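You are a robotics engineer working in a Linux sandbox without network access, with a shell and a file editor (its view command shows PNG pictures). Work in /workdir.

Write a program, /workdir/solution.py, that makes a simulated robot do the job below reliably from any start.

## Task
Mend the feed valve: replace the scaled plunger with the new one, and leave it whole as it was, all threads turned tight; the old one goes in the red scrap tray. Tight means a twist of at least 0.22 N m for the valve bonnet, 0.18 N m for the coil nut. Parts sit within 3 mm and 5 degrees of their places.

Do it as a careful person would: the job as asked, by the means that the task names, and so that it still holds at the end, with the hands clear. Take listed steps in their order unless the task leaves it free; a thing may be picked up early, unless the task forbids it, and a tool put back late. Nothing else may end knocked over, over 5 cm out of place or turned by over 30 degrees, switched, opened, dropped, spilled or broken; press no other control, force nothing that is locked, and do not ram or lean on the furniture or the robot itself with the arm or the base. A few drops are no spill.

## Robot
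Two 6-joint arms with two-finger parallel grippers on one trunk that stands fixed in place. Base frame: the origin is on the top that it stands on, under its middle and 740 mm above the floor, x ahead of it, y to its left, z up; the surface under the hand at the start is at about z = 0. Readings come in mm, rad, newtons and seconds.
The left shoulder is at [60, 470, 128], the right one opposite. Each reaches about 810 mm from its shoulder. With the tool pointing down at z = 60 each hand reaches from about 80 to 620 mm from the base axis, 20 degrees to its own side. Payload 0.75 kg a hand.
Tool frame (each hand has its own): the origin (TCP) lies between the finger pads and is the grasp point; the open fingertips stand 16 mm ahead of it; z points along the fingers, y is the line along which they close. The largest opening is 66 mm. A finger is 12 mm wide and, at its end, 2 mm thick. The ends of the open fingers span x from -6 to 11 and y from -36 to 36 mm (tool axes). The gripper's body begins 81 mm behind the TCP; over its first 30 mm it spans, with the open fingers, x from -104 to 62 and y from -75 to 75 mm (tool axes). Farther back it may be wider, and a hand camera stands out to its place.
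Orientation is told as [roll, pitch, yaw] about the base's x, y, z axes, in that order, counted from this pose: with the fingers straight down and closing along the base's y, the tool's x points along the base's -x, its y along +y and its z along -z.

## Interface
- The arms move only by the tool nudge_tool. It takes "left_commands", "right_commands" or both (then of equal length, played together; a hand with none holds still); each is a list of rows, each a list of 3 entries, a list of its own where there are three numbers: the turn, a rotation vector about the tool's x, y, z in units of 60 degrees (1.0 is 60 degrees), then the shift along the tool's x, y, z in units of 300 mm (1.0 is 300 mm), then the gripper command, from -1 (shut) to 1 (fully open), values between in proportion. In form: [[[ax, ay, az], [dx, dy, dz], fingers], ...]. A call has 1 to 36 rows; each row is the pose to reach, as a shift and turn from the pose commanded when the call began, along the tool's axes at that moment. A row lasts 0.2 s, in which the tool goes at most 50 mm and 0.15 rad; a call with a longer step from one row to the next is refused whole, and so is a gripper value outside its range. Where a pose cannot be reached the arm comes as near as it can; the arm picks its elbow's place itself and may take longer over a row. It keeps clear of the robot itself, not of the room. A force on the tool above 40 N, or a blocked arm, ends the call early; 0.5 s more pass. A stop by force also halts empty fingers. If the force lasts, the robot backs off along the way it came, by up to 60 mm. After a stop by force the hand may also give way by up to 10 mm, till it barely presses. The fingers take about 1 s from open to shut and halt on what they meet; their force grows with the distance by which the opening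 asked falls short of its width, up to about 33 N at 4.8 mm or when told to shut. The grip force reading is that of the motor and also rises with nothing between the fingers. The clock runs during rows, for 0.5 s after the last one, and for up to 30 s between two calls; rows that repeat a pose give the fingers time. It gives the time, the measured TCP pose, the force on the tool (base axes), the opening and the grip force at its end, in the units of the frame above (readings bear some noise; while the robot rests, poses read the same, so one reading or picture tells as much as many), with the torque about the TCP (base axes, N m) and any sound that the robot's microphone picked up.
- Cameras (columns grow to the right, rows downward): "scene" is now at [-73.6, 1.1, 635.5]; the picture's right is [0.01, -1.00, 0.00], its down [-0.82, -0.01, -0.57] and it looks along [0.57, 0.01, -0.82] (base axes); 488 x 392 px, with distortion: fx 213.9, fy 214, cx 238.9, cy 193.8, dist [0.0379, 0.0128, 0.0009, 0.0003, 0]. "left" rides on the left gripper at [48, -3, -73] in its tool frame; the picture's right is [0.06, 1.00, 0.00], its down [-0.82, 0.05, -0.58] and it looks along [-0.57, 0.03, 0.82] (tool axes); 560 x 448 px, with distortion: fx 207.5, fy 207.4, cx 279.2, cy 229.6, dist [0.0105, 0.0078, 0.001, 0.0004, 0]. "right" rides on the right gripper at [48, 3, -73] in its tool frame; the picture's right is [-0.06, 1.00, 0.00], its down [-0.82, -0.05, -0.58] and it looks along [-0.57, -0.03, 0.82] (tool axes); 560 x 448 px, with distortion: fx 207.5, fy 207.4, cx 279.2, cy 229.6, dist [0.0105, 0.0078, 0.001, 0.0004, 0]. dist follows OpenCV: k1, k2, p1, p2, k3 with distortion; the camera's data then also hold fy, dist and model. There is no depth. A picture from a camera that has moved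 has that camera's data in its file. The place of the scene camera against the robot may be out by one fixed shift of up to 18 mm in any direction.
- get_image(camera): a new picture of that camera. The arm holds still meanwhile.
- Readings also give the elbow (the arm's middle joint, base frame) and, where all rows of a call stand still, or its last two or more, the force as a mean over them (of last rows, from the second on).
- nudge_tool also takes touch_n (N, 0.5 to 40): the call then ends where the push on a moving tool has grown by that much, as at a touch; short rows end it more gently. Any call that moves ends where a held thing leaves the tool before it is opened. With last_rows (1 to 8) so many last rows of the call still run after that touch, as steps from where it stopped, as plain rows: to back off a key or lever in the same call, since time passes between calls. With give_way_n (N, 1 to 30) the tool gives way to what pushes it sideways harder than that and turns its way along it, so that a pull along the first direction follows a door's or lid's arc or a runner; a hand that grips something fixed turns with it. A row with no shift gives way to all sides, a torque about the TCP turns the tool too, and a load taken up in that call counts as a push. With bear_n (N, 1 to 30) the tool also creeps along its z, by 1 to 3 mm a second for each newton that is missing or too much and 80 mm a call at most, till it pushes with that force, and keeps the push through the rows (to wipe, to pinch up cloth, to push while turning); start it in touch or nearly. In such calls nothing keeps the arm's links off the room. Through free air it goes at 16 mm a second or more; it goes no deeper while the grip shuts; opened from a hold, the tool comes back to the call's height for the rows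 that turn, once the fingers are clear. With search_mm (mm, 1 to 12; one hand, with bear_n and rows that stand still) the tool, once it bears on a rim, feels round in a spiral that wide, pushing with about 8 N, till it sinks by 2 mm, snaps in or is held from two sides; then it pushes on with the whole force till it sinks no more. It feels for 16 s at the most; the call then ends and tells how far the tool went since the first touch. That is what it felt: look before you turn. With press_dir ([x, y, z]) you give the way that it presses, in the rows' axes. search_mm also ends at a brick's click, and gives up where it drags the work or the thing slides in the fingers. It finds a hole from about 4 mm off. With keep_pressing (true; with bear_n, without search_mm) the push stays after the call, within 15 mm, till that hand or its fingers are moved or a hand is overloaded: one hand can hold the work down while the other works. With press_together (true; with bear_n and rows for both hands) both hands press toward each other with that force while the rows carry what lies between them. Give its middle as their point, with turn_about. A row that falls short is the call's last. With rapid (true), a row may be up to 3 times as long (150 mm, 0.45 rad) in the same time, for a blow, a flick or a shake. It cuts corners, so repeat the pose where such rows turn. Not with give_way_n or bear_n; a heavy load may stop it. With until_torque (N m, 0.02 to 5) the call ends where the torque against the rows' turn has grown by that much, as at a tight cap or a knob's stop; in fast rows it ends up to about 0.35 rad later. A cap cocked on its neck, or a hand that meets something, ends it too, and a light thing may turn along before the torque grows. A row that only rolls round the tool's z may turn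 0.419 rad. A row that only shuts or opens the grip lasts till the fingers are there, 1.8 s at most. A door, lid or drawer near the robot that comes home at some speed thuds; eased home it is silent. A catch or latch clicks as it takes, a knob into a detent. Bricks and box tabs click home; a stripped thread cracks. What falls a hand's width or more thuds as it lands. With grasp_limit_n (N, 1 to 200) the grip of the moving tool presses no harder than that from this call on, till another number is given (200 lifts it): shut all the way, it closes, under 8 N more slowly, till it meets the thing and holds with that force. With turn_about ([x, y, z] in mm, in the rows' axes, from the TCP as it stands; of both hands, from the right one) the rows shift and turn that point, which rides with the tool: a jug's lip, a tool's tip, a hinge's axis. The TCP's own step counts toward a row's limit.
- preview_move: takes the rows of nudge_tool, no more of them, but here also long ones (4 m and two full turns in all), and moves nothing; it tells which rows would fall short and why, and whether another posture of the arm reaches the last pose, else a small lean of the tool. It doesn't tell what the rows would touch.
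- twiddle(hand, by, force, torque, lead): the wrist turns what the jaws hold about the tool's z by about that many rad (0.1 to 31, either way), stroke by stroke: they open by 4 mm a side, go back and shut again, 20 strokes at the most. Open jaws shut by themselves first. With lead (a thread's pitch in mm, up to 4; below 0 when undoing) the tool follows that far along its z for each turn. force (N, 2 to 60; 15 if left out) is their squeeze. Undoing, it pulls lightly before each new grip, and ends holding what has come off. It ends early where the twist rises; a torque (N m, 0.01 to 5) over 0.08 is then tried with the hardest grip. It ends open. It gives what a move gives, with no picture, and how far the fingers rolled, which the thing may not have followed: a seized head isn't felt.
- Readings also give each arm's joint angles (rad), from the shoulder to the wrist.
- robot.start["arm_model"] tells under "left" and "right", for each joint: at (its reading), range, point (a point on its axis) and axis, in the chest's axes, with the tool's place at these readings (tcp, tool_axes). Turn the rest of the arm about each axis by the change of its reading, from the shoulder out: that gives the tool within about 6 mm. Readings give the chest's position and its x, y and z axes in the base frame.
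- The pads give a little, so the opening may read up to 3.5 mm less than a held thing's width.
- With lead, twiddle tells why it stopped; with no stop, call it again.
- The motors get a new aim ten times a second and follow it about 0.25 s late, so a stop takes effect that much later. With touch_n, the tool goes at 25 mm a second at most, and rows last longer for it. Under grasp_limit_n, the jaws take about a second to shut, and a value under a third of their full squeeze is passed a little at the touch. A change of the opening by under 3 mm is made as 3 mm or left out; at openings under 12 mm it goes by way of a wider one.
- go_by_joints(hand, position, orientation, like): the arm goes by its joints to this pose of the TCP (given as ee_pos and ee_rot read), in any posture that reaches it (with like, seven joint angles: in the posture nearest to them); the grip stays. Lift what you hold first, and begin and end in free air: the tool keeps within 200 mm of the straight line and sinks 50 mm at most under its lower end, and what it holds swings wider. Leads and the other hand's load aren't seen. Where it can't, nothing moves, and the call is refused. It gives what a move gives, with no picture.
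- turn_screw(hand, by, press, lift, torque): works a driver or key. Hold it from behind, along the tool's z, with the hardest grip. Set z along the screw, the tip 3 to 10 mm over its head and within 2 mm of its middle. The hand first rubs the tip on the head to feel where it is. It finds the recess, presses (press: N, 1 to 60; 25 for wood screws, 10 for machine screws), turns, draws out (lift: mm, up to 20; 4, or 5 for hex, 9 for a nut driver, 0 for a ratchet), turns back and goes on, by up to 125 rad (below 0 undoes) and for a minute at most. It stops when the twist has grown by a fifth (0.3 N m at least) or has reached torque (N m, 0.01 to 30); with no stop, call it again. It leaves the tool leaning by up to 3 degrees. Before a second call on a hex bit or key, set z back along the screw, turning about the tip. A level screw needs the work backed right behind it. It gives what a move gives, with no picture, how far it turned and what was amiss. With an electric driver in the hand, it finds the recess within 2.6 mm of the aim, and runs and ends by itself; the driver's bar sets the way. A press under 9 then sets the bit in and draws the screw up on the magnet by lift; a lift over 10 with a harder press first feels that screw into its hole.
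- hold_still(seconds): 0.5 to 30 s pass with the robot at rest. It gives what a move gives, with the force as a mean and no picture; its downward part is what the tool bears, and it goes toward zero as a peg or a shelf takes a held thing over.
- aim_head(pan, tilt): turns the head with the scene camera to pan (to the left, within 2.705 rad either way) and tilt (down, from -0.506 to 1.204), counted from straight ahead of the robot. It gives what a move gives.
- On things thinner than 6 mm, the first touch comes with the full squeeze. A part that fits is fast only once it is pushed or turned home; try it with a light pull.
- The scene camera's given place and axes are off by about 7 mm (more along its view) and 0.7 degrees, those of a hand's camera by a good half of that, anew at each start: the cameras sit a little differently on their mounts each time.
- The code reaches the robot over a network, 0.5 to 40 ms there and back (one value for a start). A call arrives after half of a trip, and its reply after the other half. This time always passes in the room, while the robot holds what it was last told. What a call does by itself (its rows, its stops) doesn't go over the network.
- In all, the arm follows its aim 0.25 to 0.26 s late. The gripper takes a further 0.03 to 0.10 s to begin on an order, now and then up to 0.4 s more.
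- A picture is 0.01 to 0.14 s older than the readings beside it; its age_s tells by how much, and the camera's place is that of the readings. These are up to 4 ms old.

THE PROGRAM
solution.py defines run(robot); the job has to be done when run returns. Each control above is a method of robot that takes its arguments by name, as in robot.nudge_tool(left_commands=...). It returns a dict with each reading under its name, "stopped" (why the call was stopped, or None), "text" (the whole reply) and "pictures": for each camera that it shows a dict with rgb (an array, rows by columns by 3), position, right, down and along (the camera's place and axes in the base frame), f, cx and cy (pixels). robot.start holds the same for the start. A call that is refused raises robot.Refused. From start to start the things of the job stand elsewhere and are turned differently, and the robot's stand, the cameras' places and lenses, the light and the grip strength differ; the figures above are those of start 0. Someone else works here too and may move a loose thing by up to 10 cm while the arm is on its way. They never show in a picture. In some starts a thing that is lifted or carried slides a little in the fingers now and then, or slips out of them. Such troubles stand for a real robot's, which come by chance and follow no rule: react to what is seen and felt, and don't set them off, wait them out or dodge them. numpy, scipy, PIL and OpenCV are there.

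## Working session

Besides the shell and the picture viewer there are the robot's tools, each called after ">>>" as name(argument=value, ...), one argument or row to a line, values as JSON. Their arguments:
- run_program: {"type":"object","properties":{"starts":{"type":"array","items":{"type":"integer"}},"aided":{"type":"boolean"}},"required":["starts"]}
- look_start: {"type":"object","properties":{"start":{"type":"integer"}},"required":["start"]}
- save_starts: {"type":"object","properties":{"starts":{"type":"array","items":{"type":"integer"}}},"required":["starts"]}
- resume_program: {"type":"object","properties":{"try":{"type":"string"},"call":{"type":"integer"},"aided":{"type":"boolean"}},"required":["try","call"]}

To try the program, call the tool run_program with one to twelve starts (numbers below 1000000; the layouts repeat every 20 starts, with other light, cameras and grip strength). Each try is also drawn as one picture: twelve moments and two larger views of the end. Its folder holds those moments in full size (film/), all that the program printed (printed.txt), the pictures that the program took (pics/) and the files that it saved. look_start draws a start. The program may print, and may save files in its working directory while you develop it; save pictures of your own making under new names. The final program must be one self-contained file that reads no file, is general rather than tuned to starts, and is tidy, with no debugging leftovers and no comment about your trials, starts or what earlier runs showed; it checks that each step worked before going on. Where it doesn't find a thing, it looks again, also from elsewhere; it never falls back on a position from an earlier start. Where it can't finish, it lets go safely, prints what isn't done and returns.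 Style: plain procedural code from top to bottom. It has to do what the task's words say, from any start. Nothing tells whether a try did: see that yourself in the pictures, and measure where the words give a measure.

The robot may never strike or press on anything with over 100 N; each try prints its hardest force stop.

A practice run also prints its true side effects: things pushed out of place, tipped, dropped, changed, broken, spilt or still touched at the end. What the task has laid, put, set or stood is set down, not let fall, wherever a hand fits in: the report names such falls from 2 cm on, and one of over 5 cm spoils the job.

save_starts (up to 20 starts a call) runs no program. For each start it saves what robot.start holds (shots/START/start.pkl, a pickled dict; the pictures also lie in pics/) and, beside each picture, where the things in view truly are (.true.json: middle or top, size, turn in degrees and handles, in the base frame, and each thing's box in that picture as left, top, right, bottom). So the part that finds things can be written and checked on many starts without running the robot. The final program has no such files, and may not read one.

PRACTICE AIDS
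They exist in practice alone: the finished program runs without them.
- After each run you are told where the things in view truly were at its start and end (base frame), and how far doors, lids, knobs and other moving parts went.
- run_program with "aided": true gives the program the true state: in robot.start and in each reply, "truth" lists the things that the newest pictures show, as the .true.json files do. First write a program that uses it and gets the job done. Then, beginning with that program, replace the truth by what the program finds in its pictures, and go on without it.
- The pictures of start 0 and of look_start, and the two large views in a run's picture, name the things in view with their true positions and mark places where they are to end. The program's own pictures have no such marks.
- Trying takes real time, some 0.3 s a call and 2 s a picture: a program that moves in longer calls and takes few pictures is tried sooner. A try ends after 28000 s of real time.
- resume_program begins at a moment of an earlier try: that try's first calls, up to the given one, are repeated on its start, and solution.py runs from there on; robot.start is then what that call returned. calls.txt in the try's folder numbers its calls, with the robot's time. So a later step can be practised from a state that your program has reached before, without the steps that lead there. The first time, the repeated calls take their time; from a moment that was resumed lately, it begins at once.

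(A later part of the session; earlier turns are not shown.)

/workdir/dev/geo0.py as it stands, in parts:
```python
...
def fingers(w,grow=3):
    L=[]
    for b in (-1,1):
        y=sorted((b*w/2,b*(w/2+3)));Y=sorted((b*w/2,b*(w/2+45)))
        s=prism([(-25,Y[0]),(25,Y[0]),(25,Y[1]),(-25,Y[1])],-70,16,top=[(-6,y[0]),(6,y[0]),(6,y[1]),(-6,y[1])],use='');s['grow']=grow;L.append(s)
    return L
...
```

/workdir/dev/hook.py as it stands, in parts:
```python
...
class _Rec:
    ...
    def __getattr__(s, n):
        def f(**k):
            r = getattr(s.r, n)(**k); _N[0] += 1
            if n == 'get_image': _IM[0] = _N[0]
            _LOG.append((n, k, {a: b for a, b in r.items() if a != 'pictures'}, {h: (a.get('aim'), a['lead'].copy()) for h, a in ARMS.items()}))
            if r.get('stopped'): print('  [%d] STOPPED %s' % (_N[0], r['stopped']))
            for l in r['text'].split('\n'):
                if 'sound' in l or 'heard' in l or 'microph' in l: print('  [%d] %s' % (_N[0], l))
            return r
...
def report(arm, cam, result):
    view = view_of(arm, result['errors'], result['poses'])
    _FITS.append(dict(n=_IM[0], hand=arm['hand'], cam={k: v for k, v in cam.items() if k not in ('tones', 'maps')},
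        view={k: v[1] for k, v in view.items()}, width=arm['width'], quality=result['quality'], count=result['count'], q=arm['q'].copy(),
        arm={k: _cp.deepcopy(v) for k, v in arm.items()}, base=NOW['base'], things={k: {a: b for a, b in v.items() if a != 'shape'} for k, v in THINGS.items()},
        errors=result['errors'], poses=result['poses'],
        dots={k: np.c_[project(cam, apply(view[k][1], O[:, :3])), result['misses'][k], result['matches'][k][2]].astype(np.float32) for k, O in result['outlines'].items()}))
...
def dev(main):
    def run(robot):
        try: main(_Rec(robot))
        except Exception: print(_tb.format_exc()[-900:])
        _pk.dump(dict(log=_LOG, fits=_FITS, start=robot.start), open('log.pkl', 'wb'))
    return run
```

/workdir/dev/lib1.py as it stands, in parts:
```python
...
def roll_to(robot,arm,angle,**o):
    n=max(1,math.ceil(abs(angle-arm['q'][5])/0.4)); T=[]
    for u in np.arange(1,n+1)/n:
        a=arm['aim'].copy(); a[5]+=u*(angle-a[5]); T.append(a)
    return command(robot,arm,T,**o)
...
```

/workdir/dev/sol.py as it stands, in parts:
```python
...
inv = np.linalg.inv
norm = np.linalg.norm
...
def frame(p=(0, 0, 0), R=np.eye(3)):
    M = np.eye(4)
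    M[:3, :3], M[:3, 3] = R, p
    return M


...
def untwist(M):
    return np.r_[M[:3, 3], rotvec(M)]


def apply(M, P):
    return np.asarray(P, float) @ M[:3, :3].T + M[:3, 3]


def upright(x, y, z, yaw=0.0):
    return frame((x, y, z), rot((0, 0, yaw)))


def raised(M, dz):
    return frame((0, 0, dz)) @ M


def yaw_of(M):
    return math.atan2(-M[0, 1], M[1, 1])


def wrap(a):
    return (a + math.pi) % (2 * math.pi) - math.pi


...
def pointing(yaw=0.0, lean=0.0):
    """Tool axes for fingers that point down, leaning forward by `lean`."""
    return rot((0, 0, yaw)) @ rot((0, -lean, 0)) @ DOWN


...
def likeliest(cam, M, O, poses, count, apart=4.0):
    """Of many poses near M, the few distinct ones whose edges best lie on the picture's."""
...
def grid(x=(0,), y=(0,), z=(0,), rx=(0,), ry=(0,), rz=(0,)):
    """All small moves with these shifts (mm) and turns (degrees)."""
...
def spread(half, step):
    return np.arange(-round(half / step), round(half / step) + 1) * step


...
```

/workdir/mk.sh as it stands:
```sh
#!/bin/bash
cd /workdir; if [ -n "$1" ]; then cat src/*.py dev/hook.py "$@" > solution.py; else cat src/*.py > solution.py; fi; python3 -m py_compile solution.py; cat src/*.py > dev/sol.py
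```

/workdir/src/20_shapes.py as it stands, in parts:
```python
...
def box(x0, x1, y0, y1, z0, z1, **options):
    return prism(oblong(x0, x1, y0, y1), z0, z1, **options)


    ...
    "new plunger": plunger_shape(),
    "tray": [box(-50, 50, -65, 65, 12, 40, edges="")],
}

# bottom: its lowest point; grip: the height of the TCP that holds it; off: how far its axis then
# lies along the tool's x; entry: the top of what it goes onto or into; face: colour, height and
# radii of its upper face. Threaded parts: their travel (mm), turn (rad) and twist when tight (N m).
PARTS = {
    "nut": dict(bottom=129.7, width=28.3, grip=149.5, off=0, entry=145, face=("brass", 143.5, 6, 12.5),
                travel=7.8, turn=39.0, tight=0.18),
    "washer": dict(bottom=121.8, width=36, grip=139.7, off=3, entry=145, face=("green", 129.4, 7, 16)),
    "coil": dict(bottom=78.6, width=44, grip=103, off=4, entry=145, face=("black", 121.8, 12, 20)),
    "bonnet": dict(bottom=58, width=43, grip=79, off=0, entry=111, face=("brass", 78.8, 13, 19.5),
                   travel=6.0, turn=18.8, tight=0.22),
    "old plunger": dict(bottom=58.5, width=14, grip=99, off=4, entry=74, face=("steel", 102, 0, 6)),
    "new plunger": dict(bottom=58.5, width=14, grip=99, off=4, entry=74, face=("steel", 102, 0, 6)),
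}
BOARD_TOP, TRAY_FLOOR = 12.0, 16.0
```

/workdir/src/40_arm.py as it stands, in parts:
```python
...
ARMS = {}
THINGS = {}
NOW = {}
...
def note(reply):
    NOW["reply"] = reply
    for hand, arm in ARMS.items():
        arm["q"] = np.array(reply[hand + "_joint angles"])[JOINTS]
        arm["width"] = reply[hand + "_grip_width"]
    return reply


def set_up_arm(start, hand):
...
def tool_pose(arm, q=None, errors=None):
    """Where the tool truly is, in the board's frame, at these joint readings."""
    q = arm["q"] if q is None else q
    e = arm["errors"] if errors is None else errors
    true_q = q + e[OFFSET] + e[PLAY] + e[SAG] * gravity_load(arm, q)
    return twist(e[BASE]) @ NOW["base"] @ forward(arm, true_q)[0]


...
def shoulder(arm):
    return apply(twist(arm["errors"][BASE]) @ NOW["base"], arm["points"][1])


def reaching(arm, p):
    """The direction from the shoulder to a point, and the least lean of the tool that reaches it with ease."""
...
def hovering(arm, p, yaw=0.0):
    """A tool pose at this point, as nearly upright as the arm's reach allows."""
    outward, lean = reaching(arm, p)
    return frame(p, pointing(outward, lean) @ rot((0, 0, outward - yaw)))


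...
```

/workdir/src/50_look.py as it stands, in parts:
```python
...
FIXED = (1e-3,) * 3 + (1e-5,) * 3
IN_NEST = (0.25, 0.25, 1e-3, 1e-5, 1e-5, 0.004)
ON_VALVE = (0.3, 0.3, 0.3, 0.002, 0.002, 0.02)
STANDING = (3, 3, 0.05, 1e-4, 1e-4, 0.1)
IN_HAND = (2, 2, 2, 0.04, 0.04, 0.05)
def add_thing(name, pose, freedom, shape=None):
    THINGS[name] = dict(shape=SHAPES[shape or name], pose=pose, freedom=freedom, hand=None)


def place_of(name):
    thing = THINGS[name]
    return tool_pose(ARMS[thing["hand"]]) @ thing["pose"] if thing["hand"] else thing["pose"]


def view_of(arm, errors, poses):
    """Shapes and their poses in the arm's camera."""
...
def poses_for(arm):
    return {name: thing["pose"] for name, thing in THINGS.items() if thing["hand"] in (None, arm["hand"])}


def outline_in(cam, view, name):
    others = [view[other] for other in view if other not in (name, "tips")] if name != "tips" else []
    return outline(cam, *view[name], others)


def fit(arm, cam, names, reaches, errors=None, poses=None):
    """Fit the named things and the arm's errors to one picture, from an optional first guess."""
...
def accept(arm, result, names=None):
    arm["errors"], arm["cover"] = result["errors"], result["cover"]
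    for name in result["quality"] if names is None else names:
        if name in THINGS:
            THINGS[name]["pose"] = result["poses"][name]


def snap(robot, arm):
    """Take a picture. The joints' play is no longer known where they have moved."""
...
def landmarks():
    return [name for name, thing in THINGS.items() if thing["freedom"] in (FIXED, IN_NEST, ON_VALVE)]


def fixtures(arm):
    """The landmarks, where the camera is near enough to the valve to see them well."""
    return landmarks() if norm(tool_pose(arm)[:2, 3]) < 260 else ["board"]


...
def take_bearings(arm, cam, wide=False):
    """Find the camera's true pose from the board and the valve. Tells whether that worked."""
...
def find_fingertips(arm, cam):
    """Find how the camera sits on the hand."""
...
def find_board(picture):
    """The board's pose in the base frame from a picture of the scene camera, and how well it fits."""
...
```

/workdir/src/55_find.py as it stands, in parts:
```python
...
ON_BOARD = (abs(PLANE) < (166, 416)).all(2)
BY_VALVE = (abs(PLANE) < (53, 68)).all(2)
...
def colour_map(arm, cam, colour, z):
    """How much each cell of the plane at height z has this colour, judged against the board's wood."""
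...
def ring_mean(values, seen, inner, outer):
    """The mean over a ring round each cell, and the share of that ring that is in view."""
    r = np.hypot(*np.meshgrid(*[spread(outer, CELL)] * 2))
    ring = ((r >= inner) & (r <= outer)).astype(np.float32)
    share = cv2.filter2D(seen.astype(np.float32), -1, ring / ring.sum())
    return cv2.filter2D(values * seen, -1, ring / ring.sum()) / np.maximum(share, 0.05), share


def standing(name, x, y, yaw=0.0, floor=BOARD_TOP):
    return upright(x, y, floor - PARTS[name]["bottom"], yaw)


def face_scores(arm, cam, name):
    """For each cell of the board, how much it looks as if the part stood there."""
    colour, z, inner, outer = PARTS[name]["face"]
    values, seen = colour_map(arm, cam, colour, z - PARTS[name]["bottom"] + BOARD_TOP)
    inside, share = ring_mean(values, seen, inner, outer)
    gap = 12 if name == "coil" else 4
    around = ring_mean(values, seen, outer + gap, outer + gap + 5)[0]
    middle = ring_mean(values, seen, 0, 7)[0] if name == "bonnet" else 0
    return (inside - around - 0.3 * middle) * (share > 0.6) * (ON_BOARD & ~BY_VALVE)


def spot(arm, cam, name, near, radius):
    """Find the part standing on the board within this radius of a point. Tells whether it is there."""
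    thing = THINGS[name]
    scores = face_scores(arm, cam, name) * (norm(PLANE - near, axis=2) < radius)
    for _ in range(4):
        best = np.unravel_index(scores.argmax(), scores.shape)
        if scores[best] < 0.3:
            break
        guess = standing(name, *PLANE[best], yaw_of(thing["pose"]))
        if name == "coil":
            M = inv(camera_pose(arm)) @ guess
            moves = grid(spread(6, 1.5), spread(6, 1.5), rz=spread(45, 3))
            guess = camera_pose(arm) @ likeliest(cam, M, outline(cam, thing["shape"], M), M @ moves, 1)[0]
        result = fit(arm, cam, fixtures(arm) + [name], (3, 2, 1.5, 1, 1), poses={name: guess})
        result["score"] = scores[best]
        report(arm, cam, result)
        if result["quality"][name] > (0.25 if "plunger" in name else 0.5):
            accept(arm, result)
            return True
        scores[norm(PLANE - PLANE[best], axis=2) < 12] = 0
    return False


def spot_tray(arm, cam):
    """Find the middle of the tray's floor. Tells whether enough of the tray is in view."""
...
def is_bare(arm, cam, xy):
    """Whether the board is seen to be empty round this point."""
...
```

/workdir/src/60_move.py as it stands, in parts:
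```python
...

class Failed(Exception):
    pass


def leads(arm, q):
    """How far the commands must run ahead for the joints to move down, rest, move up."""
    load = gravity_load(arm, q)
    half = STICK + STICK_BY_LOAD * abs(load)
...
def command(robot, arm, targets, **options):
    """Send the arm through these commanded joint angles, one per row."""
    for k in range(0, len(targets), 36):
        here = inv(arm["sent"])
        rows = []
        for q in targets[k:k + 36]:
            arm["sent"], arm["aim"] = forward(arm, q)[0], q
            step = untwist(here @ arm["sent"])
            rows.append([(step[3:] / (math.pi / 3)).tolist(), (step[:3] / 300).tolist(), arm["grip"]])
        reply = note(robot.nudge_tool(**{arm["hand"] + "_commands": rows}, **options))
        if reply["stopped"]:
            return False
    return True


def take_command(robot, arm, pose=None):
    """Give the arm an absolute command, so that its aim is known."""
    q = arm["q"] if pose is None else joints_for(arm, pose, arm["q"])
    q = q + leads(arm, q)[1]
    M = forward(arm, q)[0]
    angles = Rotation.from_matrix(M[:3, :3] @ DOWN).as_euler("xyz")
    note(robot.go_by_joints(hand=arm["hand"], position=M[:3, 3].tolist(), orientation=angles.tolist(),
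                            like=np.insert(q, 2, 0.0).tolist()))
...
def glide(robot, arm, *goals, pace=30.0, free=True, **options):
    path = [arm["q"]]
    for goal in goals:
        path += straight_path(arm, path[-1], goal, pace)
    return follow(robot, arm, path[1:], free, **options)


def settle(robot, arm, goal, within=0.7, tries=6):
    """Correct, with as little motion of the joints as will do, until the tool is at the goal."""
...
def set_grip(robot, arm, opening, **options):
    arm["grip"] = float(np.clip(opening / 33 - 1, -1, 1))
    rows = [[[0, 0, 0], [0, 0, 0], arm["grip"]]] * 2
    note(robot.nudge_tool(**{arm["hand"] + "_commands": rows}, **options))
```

View /tmp/m.png

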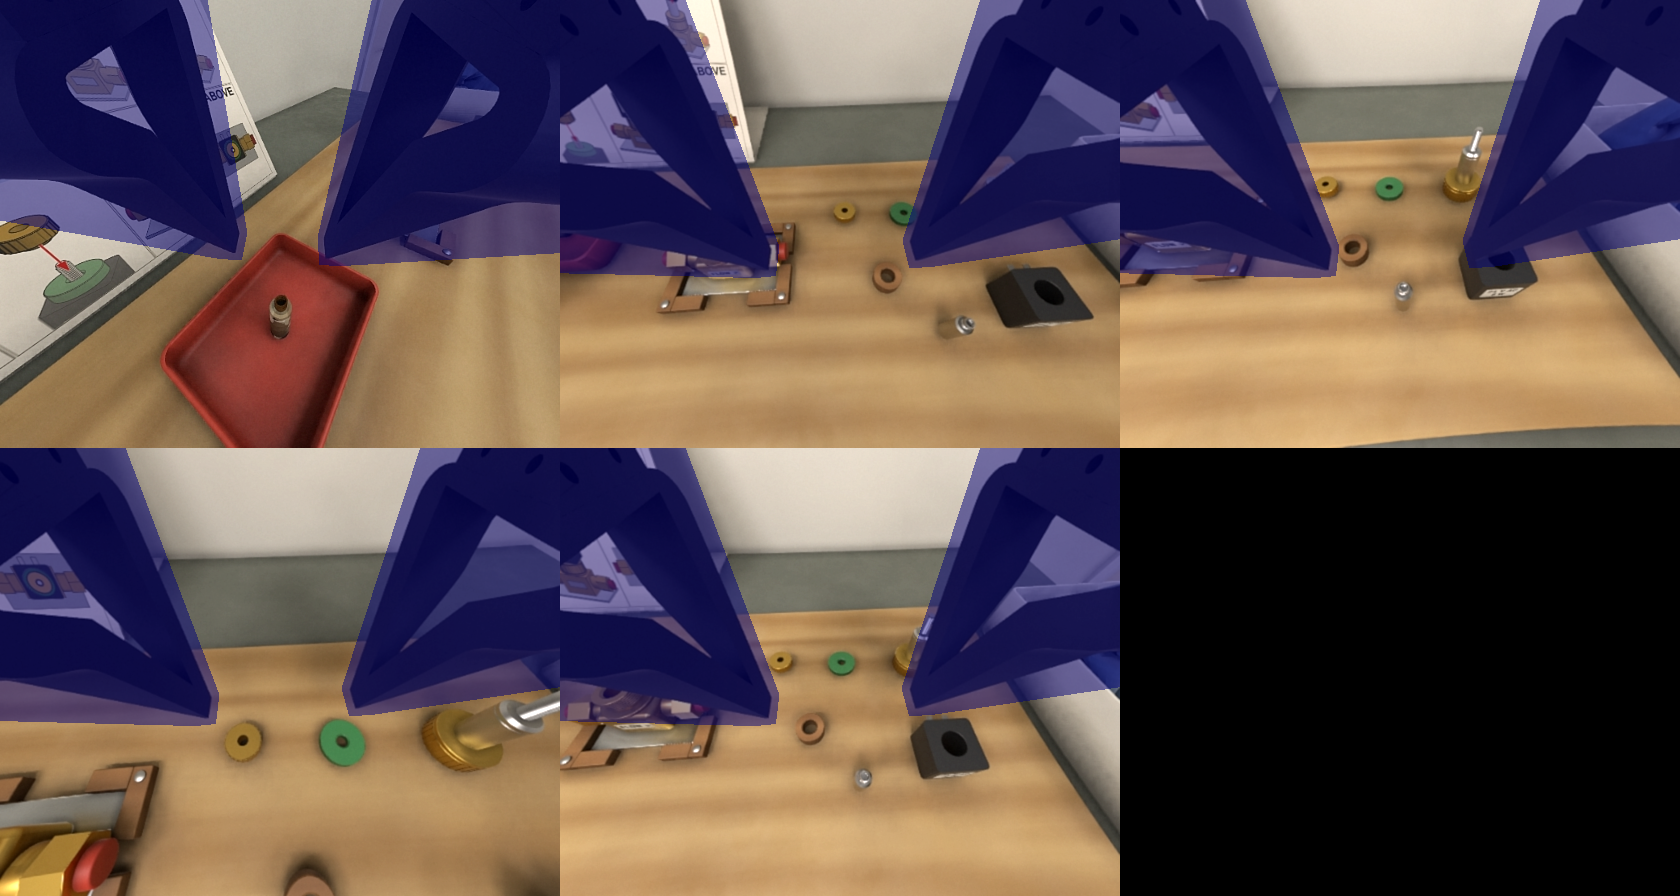

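```bash
cd /workdir && python3 - <<'E'
s=open('/workdir/src/20_shapes.py').read()
i=s.index("# bottom: its lowest")
s=s[:i]+'''# bottom: its lowest point; grip: the height of the TCP that holds it; off: how far its axis then
# lies along the tool's x; entry: the top of what it goes onto or into. Threaded parts have the
# travel (mm) and turn (rad) of their thread, and the twist that counts as tight (N m).
PLUNGER = dict(bottom=58.5, width=14, grip=99, off=4, entry=74)
PARTS = {
    "nut": dict(bottom=129.7, width=28.3, grip=149.5, off=0, entry=145, travel=7.8, turn=39.0, tight=0.18),
    "washer": dict(bottom=121.8, width=36, grip=139.7, off=3, entry=145),
    "coil": dict(bottom=78.6, width=44, grip=103, off=4, entry=145),
    "bonnet": dict(bottom=58, width=43, grip=79, off=0, entry=111, travel=6.0, turn=18.8, tight=0.22),
    "old plunger": PLUNGER,
    "new plunger": PLUNGER,
}
# Rings that tell a standing part: colour, height, inner and outer radius, weight.
PLUNGER_MARKS = [("steel", 102, 0, 6, 1), ("steel", 102, 10, 15, -1), ("brass", 70, 0, 25, -2)]
MARKS = {
    "nut": [("brass", 143.5, 6, 12.5, 1), ("brass", 143.5, 17, 22, -1)],
    "washer": [("green", 129.4, 7, 16, 1), ("green", 129.4, 20, 25, -1)],
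    "coil": [("black", 121.8, 12, 20, 1), ("black", 121.8, 33, 38, -1)],
    "bonnet": [("brass", 78.8, 13, 19.5, 0.7), ("steel", 120.6, 0, 8, 0.5), ("brass", 78.8, 27, 32, -0.7)],
    "old plunger": PLUNGER_MARKS,
    "new plunger": PLUNGER_MARKS,
}
BOARD_TOP, TRAY_FLOOR = 12.0, 16.0


'''
open('/workdir/src/20_shapes.py','w').write(s)
s=open('/workdir/src/55_find.py').read()
i=s.index("    colour, z, inner, outer = PARTS"); j=s.index("def spot(")
s=s[:i]+'''    scores, shares = 0, []
    for colour, z, inner, outer, weight in MARKS[name]:
        values, seen = colour_map(arm, cam, colour, z - PARTS[name]["bottom"] + BOARD_TOP)
        mean, share = ring_mean(values, seen, inner, outer)
        scores = scores + weight * mean
        shares.append(share)
    return scores * (shares[0] > 0.6) * (ON_BOARD & ~BY_VALVE)


'''+s[j:]
open('/workdir/src/55_find.py','w').write(s)

s=open('/workdir/src/60_move.py').read()
s=s.replace('''class Failed(Exception):
    pass
''','''class Failed(Exception):
    """The job can't go on."""


class Lost(Exception):
    """A part has slipped out of the fingers."""
''')
s=s.replace('''        if reply["stopped"]:
            return False
    return True
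''','''        if reply["stopped"]:
            take_command(robot, arm)
        if arm["holds"] and not grips(arm, arm["holds"]):
            raise Lost(arm["holds"])
        if reply["stopped"]:
            return False
    return True


def grips(arm, name):
    return -5 < arm["width"] - PARTS[name]["width"] < 2.5
''')
s+='''def roll_to(robot, arm, angle, step=0.4, **options):
    """Turn the wrist alone, to this joint reading."""
    start = arm["aim"]
    count = max(1, math.ceil(abs(angle - start[5]) / step))
    targets = [np.r_[start[:5], a] for a in np.linspace(start[5], angle, count + 1)[1:]]
    return command(robot, arm, targets, **options)


def face(robot, arm, yaw):
    """Roll the wrist until the tool has this yaw."""
    angle = wrap(arm["q"][5] - wrap(yaw - yaw_of(tool_pose(arm))))
    if abs(angle - arm["q"][5]) > 0.3:
        roll_to(robot, arm, np.clip(angle, -2.9, 2.9))


# ---------------------------------------------------------------- keeping clear

def corners(name, pose=None):
    return apply(THINGS[name]["pose"] if pose is None else pose,
                 np.vstack([solid["E"][::3, :3] for solid in THINGS[name]["shape"]]))


def hand_points(opening):
    """Points on the fingers, the gripper's body and its camera."""
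    points = [(x, y, -81) for x in np.linspace(-104, 62, 10) for y in np.linspace(-75, 75, 9)]
    points += [(x, y, -55) for x in (35, 55, 75) for y in (-22, 0, 22)]
    for back in np.linspace(0, 80, 11):
        points += [(x, b * (opening / 2 + y), 16 - back) for x in (-1 - 0.17 * back, 4, 8.6 + 0.22 * back)
                   for y in (0, 2.5 + 0.35 * back) for b in (-1, 1)]
    return np.array(points)


def gap(points, ignore=()):
    """The least distance of these points from the things on the board."""
    least = np.inf
    for name, thing in THINGS.items():
        if name not in ignore and not thing["hand"]:
            P = apply(inv(thing["pose"]), points)
            for solid in thing["shape"][name == "board":]:
                least = min(least, (P @ solid["nrm"].T - solid["off"]).max(1).min())
    return least


def over_all(arm, pose):
    """This tool pose, raised so far that the hand and its load pass over everything."""
    top = max([100] + [corners(name)[:, 2].max() for name, thing in THINGS.items()
                       if name in PARTS and not thing["hand"]])
    low = apply(pose, hand_points(arm["width"]))[:, 2].min()
    if arm["holds"]:
        low = min(low, apply(pose @ THINGS[arm["holds"]]["pose"], (0, 0, PARTS[arm["holds"]]["bottom"]))[2])
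    return raised(pose, max(0, top + 13 - low))


def travel(robot, arm, goal):
    """Go up, across and down to the goal."""
    here = tool_pose(arm)
    if norm(goal[:2, 3] - here[:2, 3]) < 8:
        return glide(robot, arm, goal)
    poses = [here, over_all(arm, here), over_all(arm, goal), goal]
    return glide(robot, arm, *[b for a, b in zip(poses, poses[1:]) if norm(untwist(inv(a) @ b)) > 1e-3])


'''
open('/workdir/src/60_move.py','w').write(s)
s=open('/workdir/src/20_shapes.py').read()
s=s.replace('''box(-50, 50, -65, 65, 12, 40, edges="")''','''box(-50, 50, -65, 65, 12, 40, step=10)''')
open('/workdir/src/20_shapes.py','w').write(s)
E
cat > src/70_handle.py <<'E'
# ---------------------------------------------------------------- handling parts

def side(arm):
    return 1 if arm["hand"] == "left" else -1


def rest_pose(arm):
    return NOW["base"] @ frame((250, 310 * side(arm), 250), pointing())


def call_in(robot, arm):
    """Send the other arm out of the way."""
    for other in ARMS.values():
        if other is not arm and norm(tool_pose(other)[:3, 3] - rest_pose(other)[:3, 3]) > 40:
            travel(robot, other, rest_pose(other))


def calibrate(robot, arm):
    """Learn the arm's errors from pictures of the valve, taken in four postures."""
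    s = side(arm)
    views = [frame((-40, 130 * s, 200), pointing(0, -0.15)), hovering(arm, (-60, 20 * s, 200)),
             frame((-40, 90 * s, 180), pointing(-s, 0.3)), hovering(arm, (-10, 0, 185))]
    good, mounted = 0, False
    for view in views + views[:2]:
        glide(robot, arm, view)
        cam = snap(robot, arm)
        mounted = mounted or find_fingertips(arm, cam)
        good += take_bearings(arm, cam, wide=not good) or take_bearings(arm, cam, wide=True)
        if good >= 4 and mounted:
            return
    raise Failed(f"the {arm['hand']} hand's camera could not make out the valve")


def lookouts(arm, near):
    """Places from which to look for a thing that was last near this point."""
    offsets = [(10, 0), (70, 60), (70, -60), (-20, 130), (-20, -130), (110, 0), (60, 200), (60, -200)]
    for offset in offsets:
        p = np.r_[np.clip(np.add(near, offset), (-110, -350), (130, 350)), 180]
        if reaching(arm, p)[1] < 0.5 and norm(p[:2] - shoulder(arm)[:2]) > 170:
            yield hovering(arm, p)


def search(robot, arm, name, near):
    """Look from one place after another until the thing is found."""
    for pose in lookouts(arm, near):
        travel(robot, arm, pose)
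        cam = snap(robot, arm)
        take_bearings(arm, cam)
        if spot_tray(arm, cam) if name == "tray" else spot(arm, cam, name, near, 300):
            return
    raise Failed(f"the {name} was not found")


def height_of(name):
    """How far the part is above its place in the valve."""
    bottom = PARTS[name]["bottom"]
    return apply(place_of(name), (0, 0, bottom))[2] - bottom


def inspect(robot, arm, name, freedom=None):
    """Take a picture and fit the part together with the landmarks. Tells whether it is there."""
    thing = THINGS[name]
    usual, thing["freedom"] = thing["freedom"], freedom or thing["freedom"]
    cam = snap(robot, arm)
    names = [other for other in fixtures(arm) if other != name] + [name]
    result = fit(arm, cam, names, (3, 2, 1.5, 1, 1))
    enough = 0.3 if "plunger" in name else 0.5
    if result["quality"][name] < enough + 0.15 and result["count"][name]:
        view = view_of(arm, arm["errors"], poses_for(arm))
        middle = frame((0, 0, PARTS[name]["grip"] - 10))
        moves = middle @ grid(spread(8, 1), spread(1, 1), spread(12, 1.5), ry=spread(15, 5)) @ inv(middle)
        M = view[name][1]
        for guess in likeliest(cam, M, outline_in(cam, view, name), M @ moves, 3):
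            other = fit(arm, cam, names, (3, 2, 1.5, 1, 1), poses={name: thing["pose"] @ inv(M) @ guess})
            if other["quality"][name] > result["quality"][name] + 0.1:
                result = other
    thing["freedom"] = usual
    report(arm, cam, result)
    if result["quality"][name] < enough:
        return False
    accept(arm, result)
    return True


def grasp_pose(name, R):
    part = PARTS[name]
    return frame(apply(THINGS[name]["pose"], (0, 0, part["grip"])) - R[:, 0] * part["off"], R)


def opening_for(name):
    return min(66, PARTS[name]["width"] + 20)


def grasp_axes(arm, name):
    """Tool axes with which to take a standing part, and with which it also reaches the valve."""
    if name == "coil":
        return pointing(yaw_of(THINGS[name]["pose"]))
    outward, lean = reaching(arm, (0, 0, 155)) if "plunger" in name else (0, 0)

    def cost(yaw):
        room = gap(apply(grasp_pose(name, pointing(yaw, lean)), hand_points(opening_for(name))), [name])
        return abs(yaw - (outward if lean else 0)) + max(0, 10 - room)

    return pointing(min(spread(1.5, 0.25), key=cost), lean)


def take_hold(robot, arm, name):
    """Shut the fingers on the part. Tells whether they have it."""
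    set_grip(robot, arm, 0)
    if not grips(arm, name):
        set_grip(robot, arm, opening_for(name))
        return False
    thing = THINGS[name]
    thing.update(pose=inv(tool_pose(arm)) @ thing["pose"], hand=arm["hand"], freedom=IN_HAND)
    arm["holds"] = name
    return True


def let_go(robot, arm, freedom, pose=None):
    """Open the fingers where they are."""
    name = arm["holds"]
    THINGS[name].update(pose=place_of(name) if pose is None else pose, hand=None, freedom=freedom)
    arm["holds"] = None
    take_command(robot, arm)
    set_grip(robot, arm, PARTS[name]["width"] + 14)


def pick_up(robot, arm, name):
    """Take a part that stands on the board, wherever it is by now."""
    thing = THINGS[name]
    set_grip(robot, arm, opening_for(name))
    for _ in range(6):
        R = grasp_axes(arm, name)
        travel(robot, arm, raised(grasp_pose(name, R), 75 if name == "bonnet" else 55))
        expected = thing["pose"][:2, 3]
        if not spot(arm, snap(robot, arm), name, expected, 130):
            search(robot, arm, name, expected)
            continue
        if norm(thing["pose"][:2, 3] - expected) > 6:
            continue
        R = grasp_axes(arm, name) if name == "coil" else R
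        glide(robot, arm, raised(grasp_pose(name, R), 25), grasp_pose(name, R), pace=12)
        if inspect(robot, arm, name):
            settle(robot, arm, grasp_pose(name, R), 0.9)
            if take_hold(robot, arm, name):
                inspect(robot, arm, name)
                return
    raise Failed(f"the {name} could not be picked up")


def carrying(arm, base, dz=0.0, yaw=None):
    """The tool pose that holds its part upright in this frame, raised by dz. A round part keeps its turn."""
    name = arm["holds"]
    if name == "coil":
        yaw = 0.0
    elif yaw is None:
        yaw = yaw_of(place_of(name))
    else:
        yaw += yaw_of(place_of(name)) - yaw_of(tool_pose(arm))
    return base @ upright(0, 0, dz, yaw) @ inv(THINGS[name]["pose"])


def free_places(arm):
    """Places on the board for the held part, nearest to the valve first."""
    name = arm["holds"]
    others = [thing["pose"][:2, 3] for other, thing in THINGS.items()
              if other in PARTS and thing["freedom"] == STANDING]
    cells = [np.array((x, y)) for x in spread(120, 15) for y in spread(375, 15)]
    for xy in sorted(cells, key=lambda xy: norm(xy - (30, 0))):
        if (abs(xy[1]) < 125 or not 240 < norm(xy - shoulder(arm)[:2]) < 530
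                or any(norm(xy - other) < 85 for other in others)):
            continue
        pose = carrying(arm, standing(name, *xy))
        if gap(np.array([[*xy, 18]])) > 48 and gap(apply(pose, hand_points(opening_for(name)))) > 18:
            yield xy


def set_down(robot, arm, xy, floor=BOARD_TOP):
    """Lower the held part until it stands at this point, let go and rise."""
    name = arm["holds"]
    base = standing(name, *xy, floor=floor)
    glide(robot, arm, carrying(arm, base, 15))
    inspect(robot, arm, name)
    glide(robot, arm, carrying(arm, base, -3), pace=4, free=False)
    P = place_of(name)
    x, y = apply(P, (0, 0, PARTS[name]["bottom"]))[:2]
    let_go(robot, arm, STANDING, standing(name, x, y, yaw_of(P), floor))
    glide(robot, arm, raised(tool_pose(arm), 30), pace=12)


def park(robot, arm):
    """Set the held part on an empty place of the board."""
    name, taken = arm["holds"], []
    for xy in free_places(arm):
        if any(norm(xy - other) < 60 for other in taken):
            continue
        travel(robot, arm, over_all(arm, carrying(arm, standing(name, *xy))))
        if is_bare(arm, snap(robot, arm), xy):
            return set_down(robot, arm, xy)
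        taken.append(xy)
    raise Failed(f"there is no room on the board for the {name}")


E
cat > src/80_job.py <<'E'
# ---------------------------------------------------------------- the valve

STROKE = 2.6
SEATED = (0.4, 0.4, 3, 0.002, 0.002, 0.05)
LEANING = (1.5, 1.5, 2, 0.03, 0.03, 0.01)


def valve():
    return THINGS["body"]["pose"]


def straddle(robot, arm, name, R):
    """Bring the open fingers down round a part of the valve."""
    set_grip(robot, arm, min(66, PARTS[name]["width"] + 16))
    goal = grasp_pose(name, R)
    above = over_all(arm, goal)
    travel(robot, arm, above)
    if not inspect(robot, arm, name, LEANING if "plunger" in name else SEATED):
        raise Failed(f"the {name} is not seen on the valve")
    goal = grasp_pose(name, R)
    settle(robot, arm, raised(goal, above[2, 3] - goal[2, 3]), 1.5)
    glide(robot, arm, goal, pace=12)
    inspect(robot, arm, name)
    settle(robot, arm, grasp_pose(name, R), 0.9)


def new_stroke(robot, arm, name, height, roll):
    """Open, roll the wrist back and take the part again."""
    part = PARTS[name]
    set_grip(robot, arm, part["width"] + 10)
    roll_to(robot, arm, roll)
    goal = frame(apply(valve(), (0, 0, part["grip"] + height)), pointing(yaw_of(tool_pose(arm))))
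    settle(robot, arm, goal, 1.2, 4)
    set_grip(robot, arm, 0)
    if not grips(arm, name):
        raise Failed(f"the fingers did not get a grip on the {name}")


def look_at_thread(robot, arm, name, height):
    """Open, turn the camera to the front and measure how high the part is on its thread."""
    set_grip(robot, arm, PARTS[name]["width"] + 14)
    face(robot, arm, 0.0)
    THINGS[name]["pose"] = raised(valve(), height)
    if not inspect(robot, arm, name, SEATED):
        raise Failed(f"the {name} is not seen on the valve")
    return height_of(name)


def unscrew(robot, arm, name):
    """Turn the part out until it only rests on the end of its thread."""
    part = PARTS[name]
    height, pitch = max(0, height_of(name)), part["travel"] / part["turn"]
    for _ in range(3):
        for _ in range(math.ceil(((part["travel"] - height) / pitch + 1.5) / (2 * STROKE))):
            new_stroke(robot, arm, name, height, STROKE)
            roll_to(robot, arm, STROKE - 0.6, 0.1)
            roll_to(robot, arm, -STROKE)
            height = min(part["travel"], height + 2 * STROKE * pitch)
        height = look_at_thread(robot, arm, name, height)
        if height > part["travel"] - 1.0:
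            return
    raise Failed(f"the {name} does not come off its thread")


def lift_off(robot, arm, name, R):
    """Take the part between the fingers and draw it up until it is clear. Tells whether it came."""
    part = PARTS[name]
    settle(robot, arm, grasp_pose(name, R), 0.9)
    start = height_of(name)
    if not take_hold(robot, arm, name):
        return False
    inspect(robot, arm, name)
    glide(robot, arm, carrying(arm, valve(), start + 12), pace=3, free=False)
    if height_of(name) < start + 4:
        let_go(robot, arm, ON_VALVE, raised(valve(), start))
        return False
    glide(robot, arm, carrying(arm, valve(), part["entry"] - part["bottom"] + 10), pace=7)
    inspect(robot, arm, name)
    return True


def take_off(robot, arm, name):
    R = grasp_axes(arm, name)
    straddle(robot, arm, name, R)
    for _ in range(3):
        if "turn" in PARTS[name]:
            unscrew(robot, arm, name)
        if lift_off(robot, arm, name, R):
            return
    raise Failed(f"the {name} does not come off")


def scrap(robot, arm):
    """Stand the held plunger in the tray."""
    name = arm["holds"]
    for _ in range(3):
        xy = THINGS["tray"]["pose"][:2, 3]
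        travel(robot, arm, over_all(arm, carrying(arm, standing(name, *xy, floor=TRAY_FLOOR))))
        if not spot_tray(arm, snap(robot, arm)):
            search(robot, arm, "tray", xy)
        elif norm(THINGS["tray"]["pose"][:2, 3] - xy) < 20:
            return set_down(robot, arm, xy, TRAY_FLOOR)
    raise Failed("the tray does not stay in its place")


def lower_in(robot, arm, seat):
    """Lower the held part in short steps. Tells whether it reached the seat's height."""
    name = arm["holds"]
    while True:
        aim = max(height_of(name) - 12, seat - 2.5)
        before = height_of(name)
        glide(robot, arm, carrying(arm, valve(), aim), pace=3, free=False)
        if aim < seat and height_of(name) < seat + 2:
            return True
        if before - height_of(name) < 0.45 * (before - aim):
            return False


def put_on(robot, arm):
    """Bring the held part over the valve and lower it onto its seat, or onto the start of its thread."""
    name = arm["holds"]
    part = PARTS[name]
    seat, hover = part.get("travel", 0.0), part["entry"] - part["bottom"] + 4
    outward, lean = reaching(arm, (0, 0, 155))
    yaw = outward if "plunger" in name and lean else 0.0
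    travel(robot, arm, over_all(arm, carrying(arm, valve(), hover, yaw)))
    inspect(robot, arm, name)
    for attempt in range(9):
        shift = 1.3 * (attempt > 1) * np.array([math.cos(2.4 * attempt), math.sin(2.4 * attempt), 0])
        centre = frame(shift) @ valve()
        settle(robot, arm, carrying(arm, centre, hover), 1.0)
        inspect(robot, arm, name)
        settle(robot, arm, carrying(arm, centre, hover), 0.6)
        if lower_in(robot, arm, seat) and inspect(robot, arm, name) and height_of(name) < seat + 2.5:
            return
        hover = height_of(name) + 4
        glide(robot, arm, carrying(arm, valve(), hover + 2), pace=4)
    raise Failed(f"the {name} does not go into its place")


def twist_felt(arm):
    return NOW["reply"][arm["hand"] + "_ft_torque"][2]


def screw_down(robot, arm, name):
    """Turn the part down its thread until it meets its seat, and return the twist of free turning."""
    part = PARTS[name]
    left, felt = part["turn"], []
    while left > -2.5 * STROKE:
        if arm["q"][5] > STROKE - 0.1:
            new_stroke(robot, arm, name, max(0, left) * part["travel"] / part["turn"] - 0.5, -STROKE)
        start, fast = arm["q"][5], left > 2
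        end = min(STROKE, start + left - 1.5) if fast else STROKE
        free = roll_to(robot, arm, end, 0.25 if fast else 0.05, until_torque=0.1)
        left -= arm["q"][5] - start
        if free:
            felt.append(twist_felt(arm))
        elif left < 0.25 * part["turn"] or not felt:
            return float(np.median(felt or [0.12]))
    raise Failed(f"the {name} does not catch its thread")


def tighten(robot, arm, name, idle):
    """Turn on in small steps until the twist is well above that of free turning. Returns the excess."""
    felt, wanted = [idle], 2.1 * PARTS[name]["tight"]
    if arm["q"][5] > STROKE - 1.0:
        new_stroke(robot, arm, name, 0.0, 0.0)
    for _ in range(40):
        roll_to(robot, arm, arm["aim"][5] + (0.02 if felt[-1] - idle > 0.2 else 0.04))
        felt.append(twist_felt(arm))
        if min(felt[-2:]) - idle > wanted:
            break
    return max(map(min, zip(felt, felt[1:]))) - idle


def screw_on(robot, arm):
    name = arm["holds"]
    THINGS[name].update(pose=valve(), hand=None, freedom=ON_VALVE)
    arm["holds"] = None
    for _ in range(2):
        twist_reached = tighten(robot, arm, name, screw_down(robot, arm, name))
        height = look_at_thread(robot, arm, name, 0.0)
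        print(f"{name}: twist {twist_reached:.2f} N m, {height:.1f} mm above its place")
        if twist_reached > 1.4 * PARTS[name]["tight"] and height < 1.5:
            return
        new_stroke(robot, arm, name, height, -STROKE)
    raise Failed(f"the {name} does not turn tight")


def fit_part(robot, arm, name):
    pick_up(robot, arm, name)
    put_on(robot, arm)
    if "turn" in PARTS[name]:
        screw_on(robot, arm)
    else:
        let_go(robot, arm, ON_VALVE)
    glide(robot, arm, over_all(arm, tool_pose(arm)), pace=12)
    if not inspect(robot, arm, name, LEANING if "plunger" in name else SEATED) or abs(height_of(name)) > 2:
        raise Failed(f"the {name} does not sit in its place")


def get_ready(robot):
    """Find the board, the tray and the new plunger, and calibrate both arms. Returns the nearer arm."""
    for hand in ("left", "right"):
        set_up_arm(robot.start, hand)
    note(robot.start)
    NOW["base"] = inv(find_board(robot.start["pictures"]["scene"]))
    add_thing("board", np.eye(4), FIXED)
    add_thing("body", np.eye(4), IN_NEST)
    for name in ("bonnet", "coil", "washer", "nut"):
        add_thing(name, np.eye(4), ON_VALVE)
    for arm in ARMS.values():
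        take_command(robot, arm, rest_pose(arm))
    for arm in sorted(ARMS.values(), key=lambda arm: -norm(shoulder(arm))):
        call_in(robot, arm)
        calibrate(robot, arm)
        if arm["hand"] == "left":
            search(robot, arm, "tray", (40, 200))
        else:
            add_thing("new plunger", standing("new plunger", 0, -500), STANDING)
            search(robot, arm, "new plunger", (-70, -120))
    return min(ARMS.values(), key=lambda arm: norm(shoulder(arm)))


def mend(robot):
    arm = get_ready(robot)
    left, right = ARMS["left"], ARMS["right"]
    call_in(robot, arm)
    for name in ("nut", "washer", "coil", "bonnet"):
        take_off(robot, arm, name)
        if name == "bonnet":
            add_thing("old plunger", valve(), LEANING)
        park(robot, arm)
    call_in(robot, left)
    take_off(robot, left, "old plunger")
    scrap(robot, left)
    call_in(robot, right)
    fit_part(robot, right, "new plunger")
    call_in(robot, arm)
    for name in ("bonnet", "coil", "washer", "nut"):
        fit_part(robot, arm, name)
        THINGS.pop("new plunger", None)
    travel(robot, arm, rest_pose(arm))


E
cat > dev/full.py <<'E'
def _wrap(fn,post=None):
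    f=globals()[fn]
    def g(*a,**k):
        tag=' '.join([fn]+[x if isinstance(x,str) else x['hand'][0]+('+'+x['holds'] if x.get('holds') else '') for x in a if isinstance(x,str) or (isinstance(x,dict) and 'hand' in x)])
        if post is None: _TR.append('[%d] > %s'%(_N[0],tag))
        r=f(*a,**k)
        if post: _TR.append('[%d] %s = %s %s'%(_N[0],tag,r,post(a)))
        return r
    globals()[fn]=g
_TR=[]
def _q(a): 
    f=_FITS[-1]; return ' '.join('%s %.2f'%(k[:3],v) for k,v in f['quality'].items() if f['count'][k])
def _p(name):
    P=place_of(name); return 'at %s tilt %s'%(apply(P,(0,0,PARTS[name]['bottom'])).round(1),(P[:2,2]*57.3).round(1))+(' inhand %s'%apply(THINGS[name]['pose'],(0,0,PARTS[name]['grip'])).round(1) if THINGS[name]['hand'] else '')
for _f in ('calibrate','search','pick_up','park','set_down','take_off','unscrew','scrap','put_on','screw_on','fit_part'): _wrap(_f)
_wrap('inspect',lambda a:_q(a)+' '+_p(a[2])); _wrap('spot',lambda a:_q(a)+' '+_p(a[2])); _wrap('take_bearings',_q); _wrap('find_fingertips',_q)
_wrap('spot_tray',lambda a:str(THINGS['tray']['pose'][:2,3]) if 'tray' in THINGS else ''); _wrap('is_bare',lambda a:str(a[2]))
_wrap('lower_in',lambda a:_p(a[1]['holds'])); _wrap('take_hold',lambda a:str(a[1]['width'])); _wrap('screw_down',lambda a:''); _wrap('tighten',lambda a:'')
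def main(robot):
    try: mend(robot)
    finally: open('trace.txt','w').write('\n'.join(_TR)+'\n')
run=dev(main)
E
sed -i "s/if r.get('stopped'): print('  \[%d\] STOPPED %s' % (_N\[0\], r\['stopped'\]))/if r.get('stopped') and 'torque grew' not in r['stopped']: print('  [%d] STOPPED %s' % (_N[0], r['stopped']))/" dev/hook.py
./mk.sh dev/full.py
```

```text
(no output)
```

>>> run_program(
  starts=[0],
)

```text
start 0: the program ran to its end; ended at 358 s after 231 calls; force stops 0; side effects: none; picture: runs/021_start0/film.png
truly, at the start (base frame, mm): new plunger middle [271.0, -237.0, 38.0], turned 171.0 degrees; valve coil middle [360.0, -20.0, 101.0], turned -90.0 degrees; coil washer middle [355.0, -20.0, 126.0], turned -90.0 degrees; valve bonnet middle [355.0, -20.0, 102.0], turned -90.0 degrees; coil nut middle [355.0, -20.0, 137.0], turned -90.0 degrees; red scrap tray top [405.0, 190.0, 16.0], turned -180.0 degrees; feed valve body middle [355.0, -20.0, 43.0], turned -90.0 degrees; valve kit board middle [355.0, -20.0, 14.0], turned -90.0 degrees; red scrap tray middle [405.0, 190.0, 26.0], turned -90.0 degrees; valve leaflet middle [643.0, 209.0, 133.0], turned -89.0 degrees; red plug middle [224.0, 438.0, 7.0], turned -90.0 degrees
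truly, at the end (base frame, mm): new plunger middle [355.0, -20.0, 84.0], turned 172.0 degrees; valve coil middle [435.0, -230.0, 34.0], turned -90.0 degrees; coil washer middle [475.0, -154.0, 16.0], turned -89.0 degrees; valve bonnet middle [371.0, -305.0, 56.0], turned 15.0 degrees; coil nut middle [385.0, -155.0, 19.0], turned 124.0 degrees; scaled plunger middle [407.0, 189.0, 42.0], turned -90.0 degrees; red scrap tray top [405.0, 190.0, 16.0], turned -180.0 degrees; feed valve body middle [355.0, -20.0, 43.0], turned -90.0 degrees; valve kit board middle [355.0, -20.0, 14.0], turned -90.0 degrees; red scrap tray middle [405.0, 190.0, 26.0], turned -90.0 degrees; red plug middle [224.0, 438.0, 7.0], turned -90.0 degrees; red plug middle [224.0, 462.0, 7.0], turned -90.0 degrees; yellow plug middle [224.0, 485.0, 7.0], turned -90.0 degrees; red lead middle [381.0, 451.0, 3.0]; yellow plug middle [224.0, 509.0, 7.0], turned -90.0 degrees; green plug middle [224.0, 532.0, 7.0], turned -90.0 degrees
Traceback (most recent call last):
  File "solution.py", line 1449, in run
    try: main(_Rec(robot))
         ~~~~^^^^^^^^^^^^^
  File "solution.py", line 1472, in main
    try: mend(robot)
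         ~~~~^^^^^^^
  File "solution.py", line 1408, in mend
    fit_part(robot, right, "new plunger")
    ~~~~~~~~^^^^^^^^^^^^^^^^^^^^^^^^^^^^^
  File "solution.py", line 1458, in g
    r=f(*a,**k)
  File "solution.py", line 1369, in fit_part
    raise Failed(f"the {name} does not sit in its place")
<run_path>.Failed: the new plunger does not sit in its place
```

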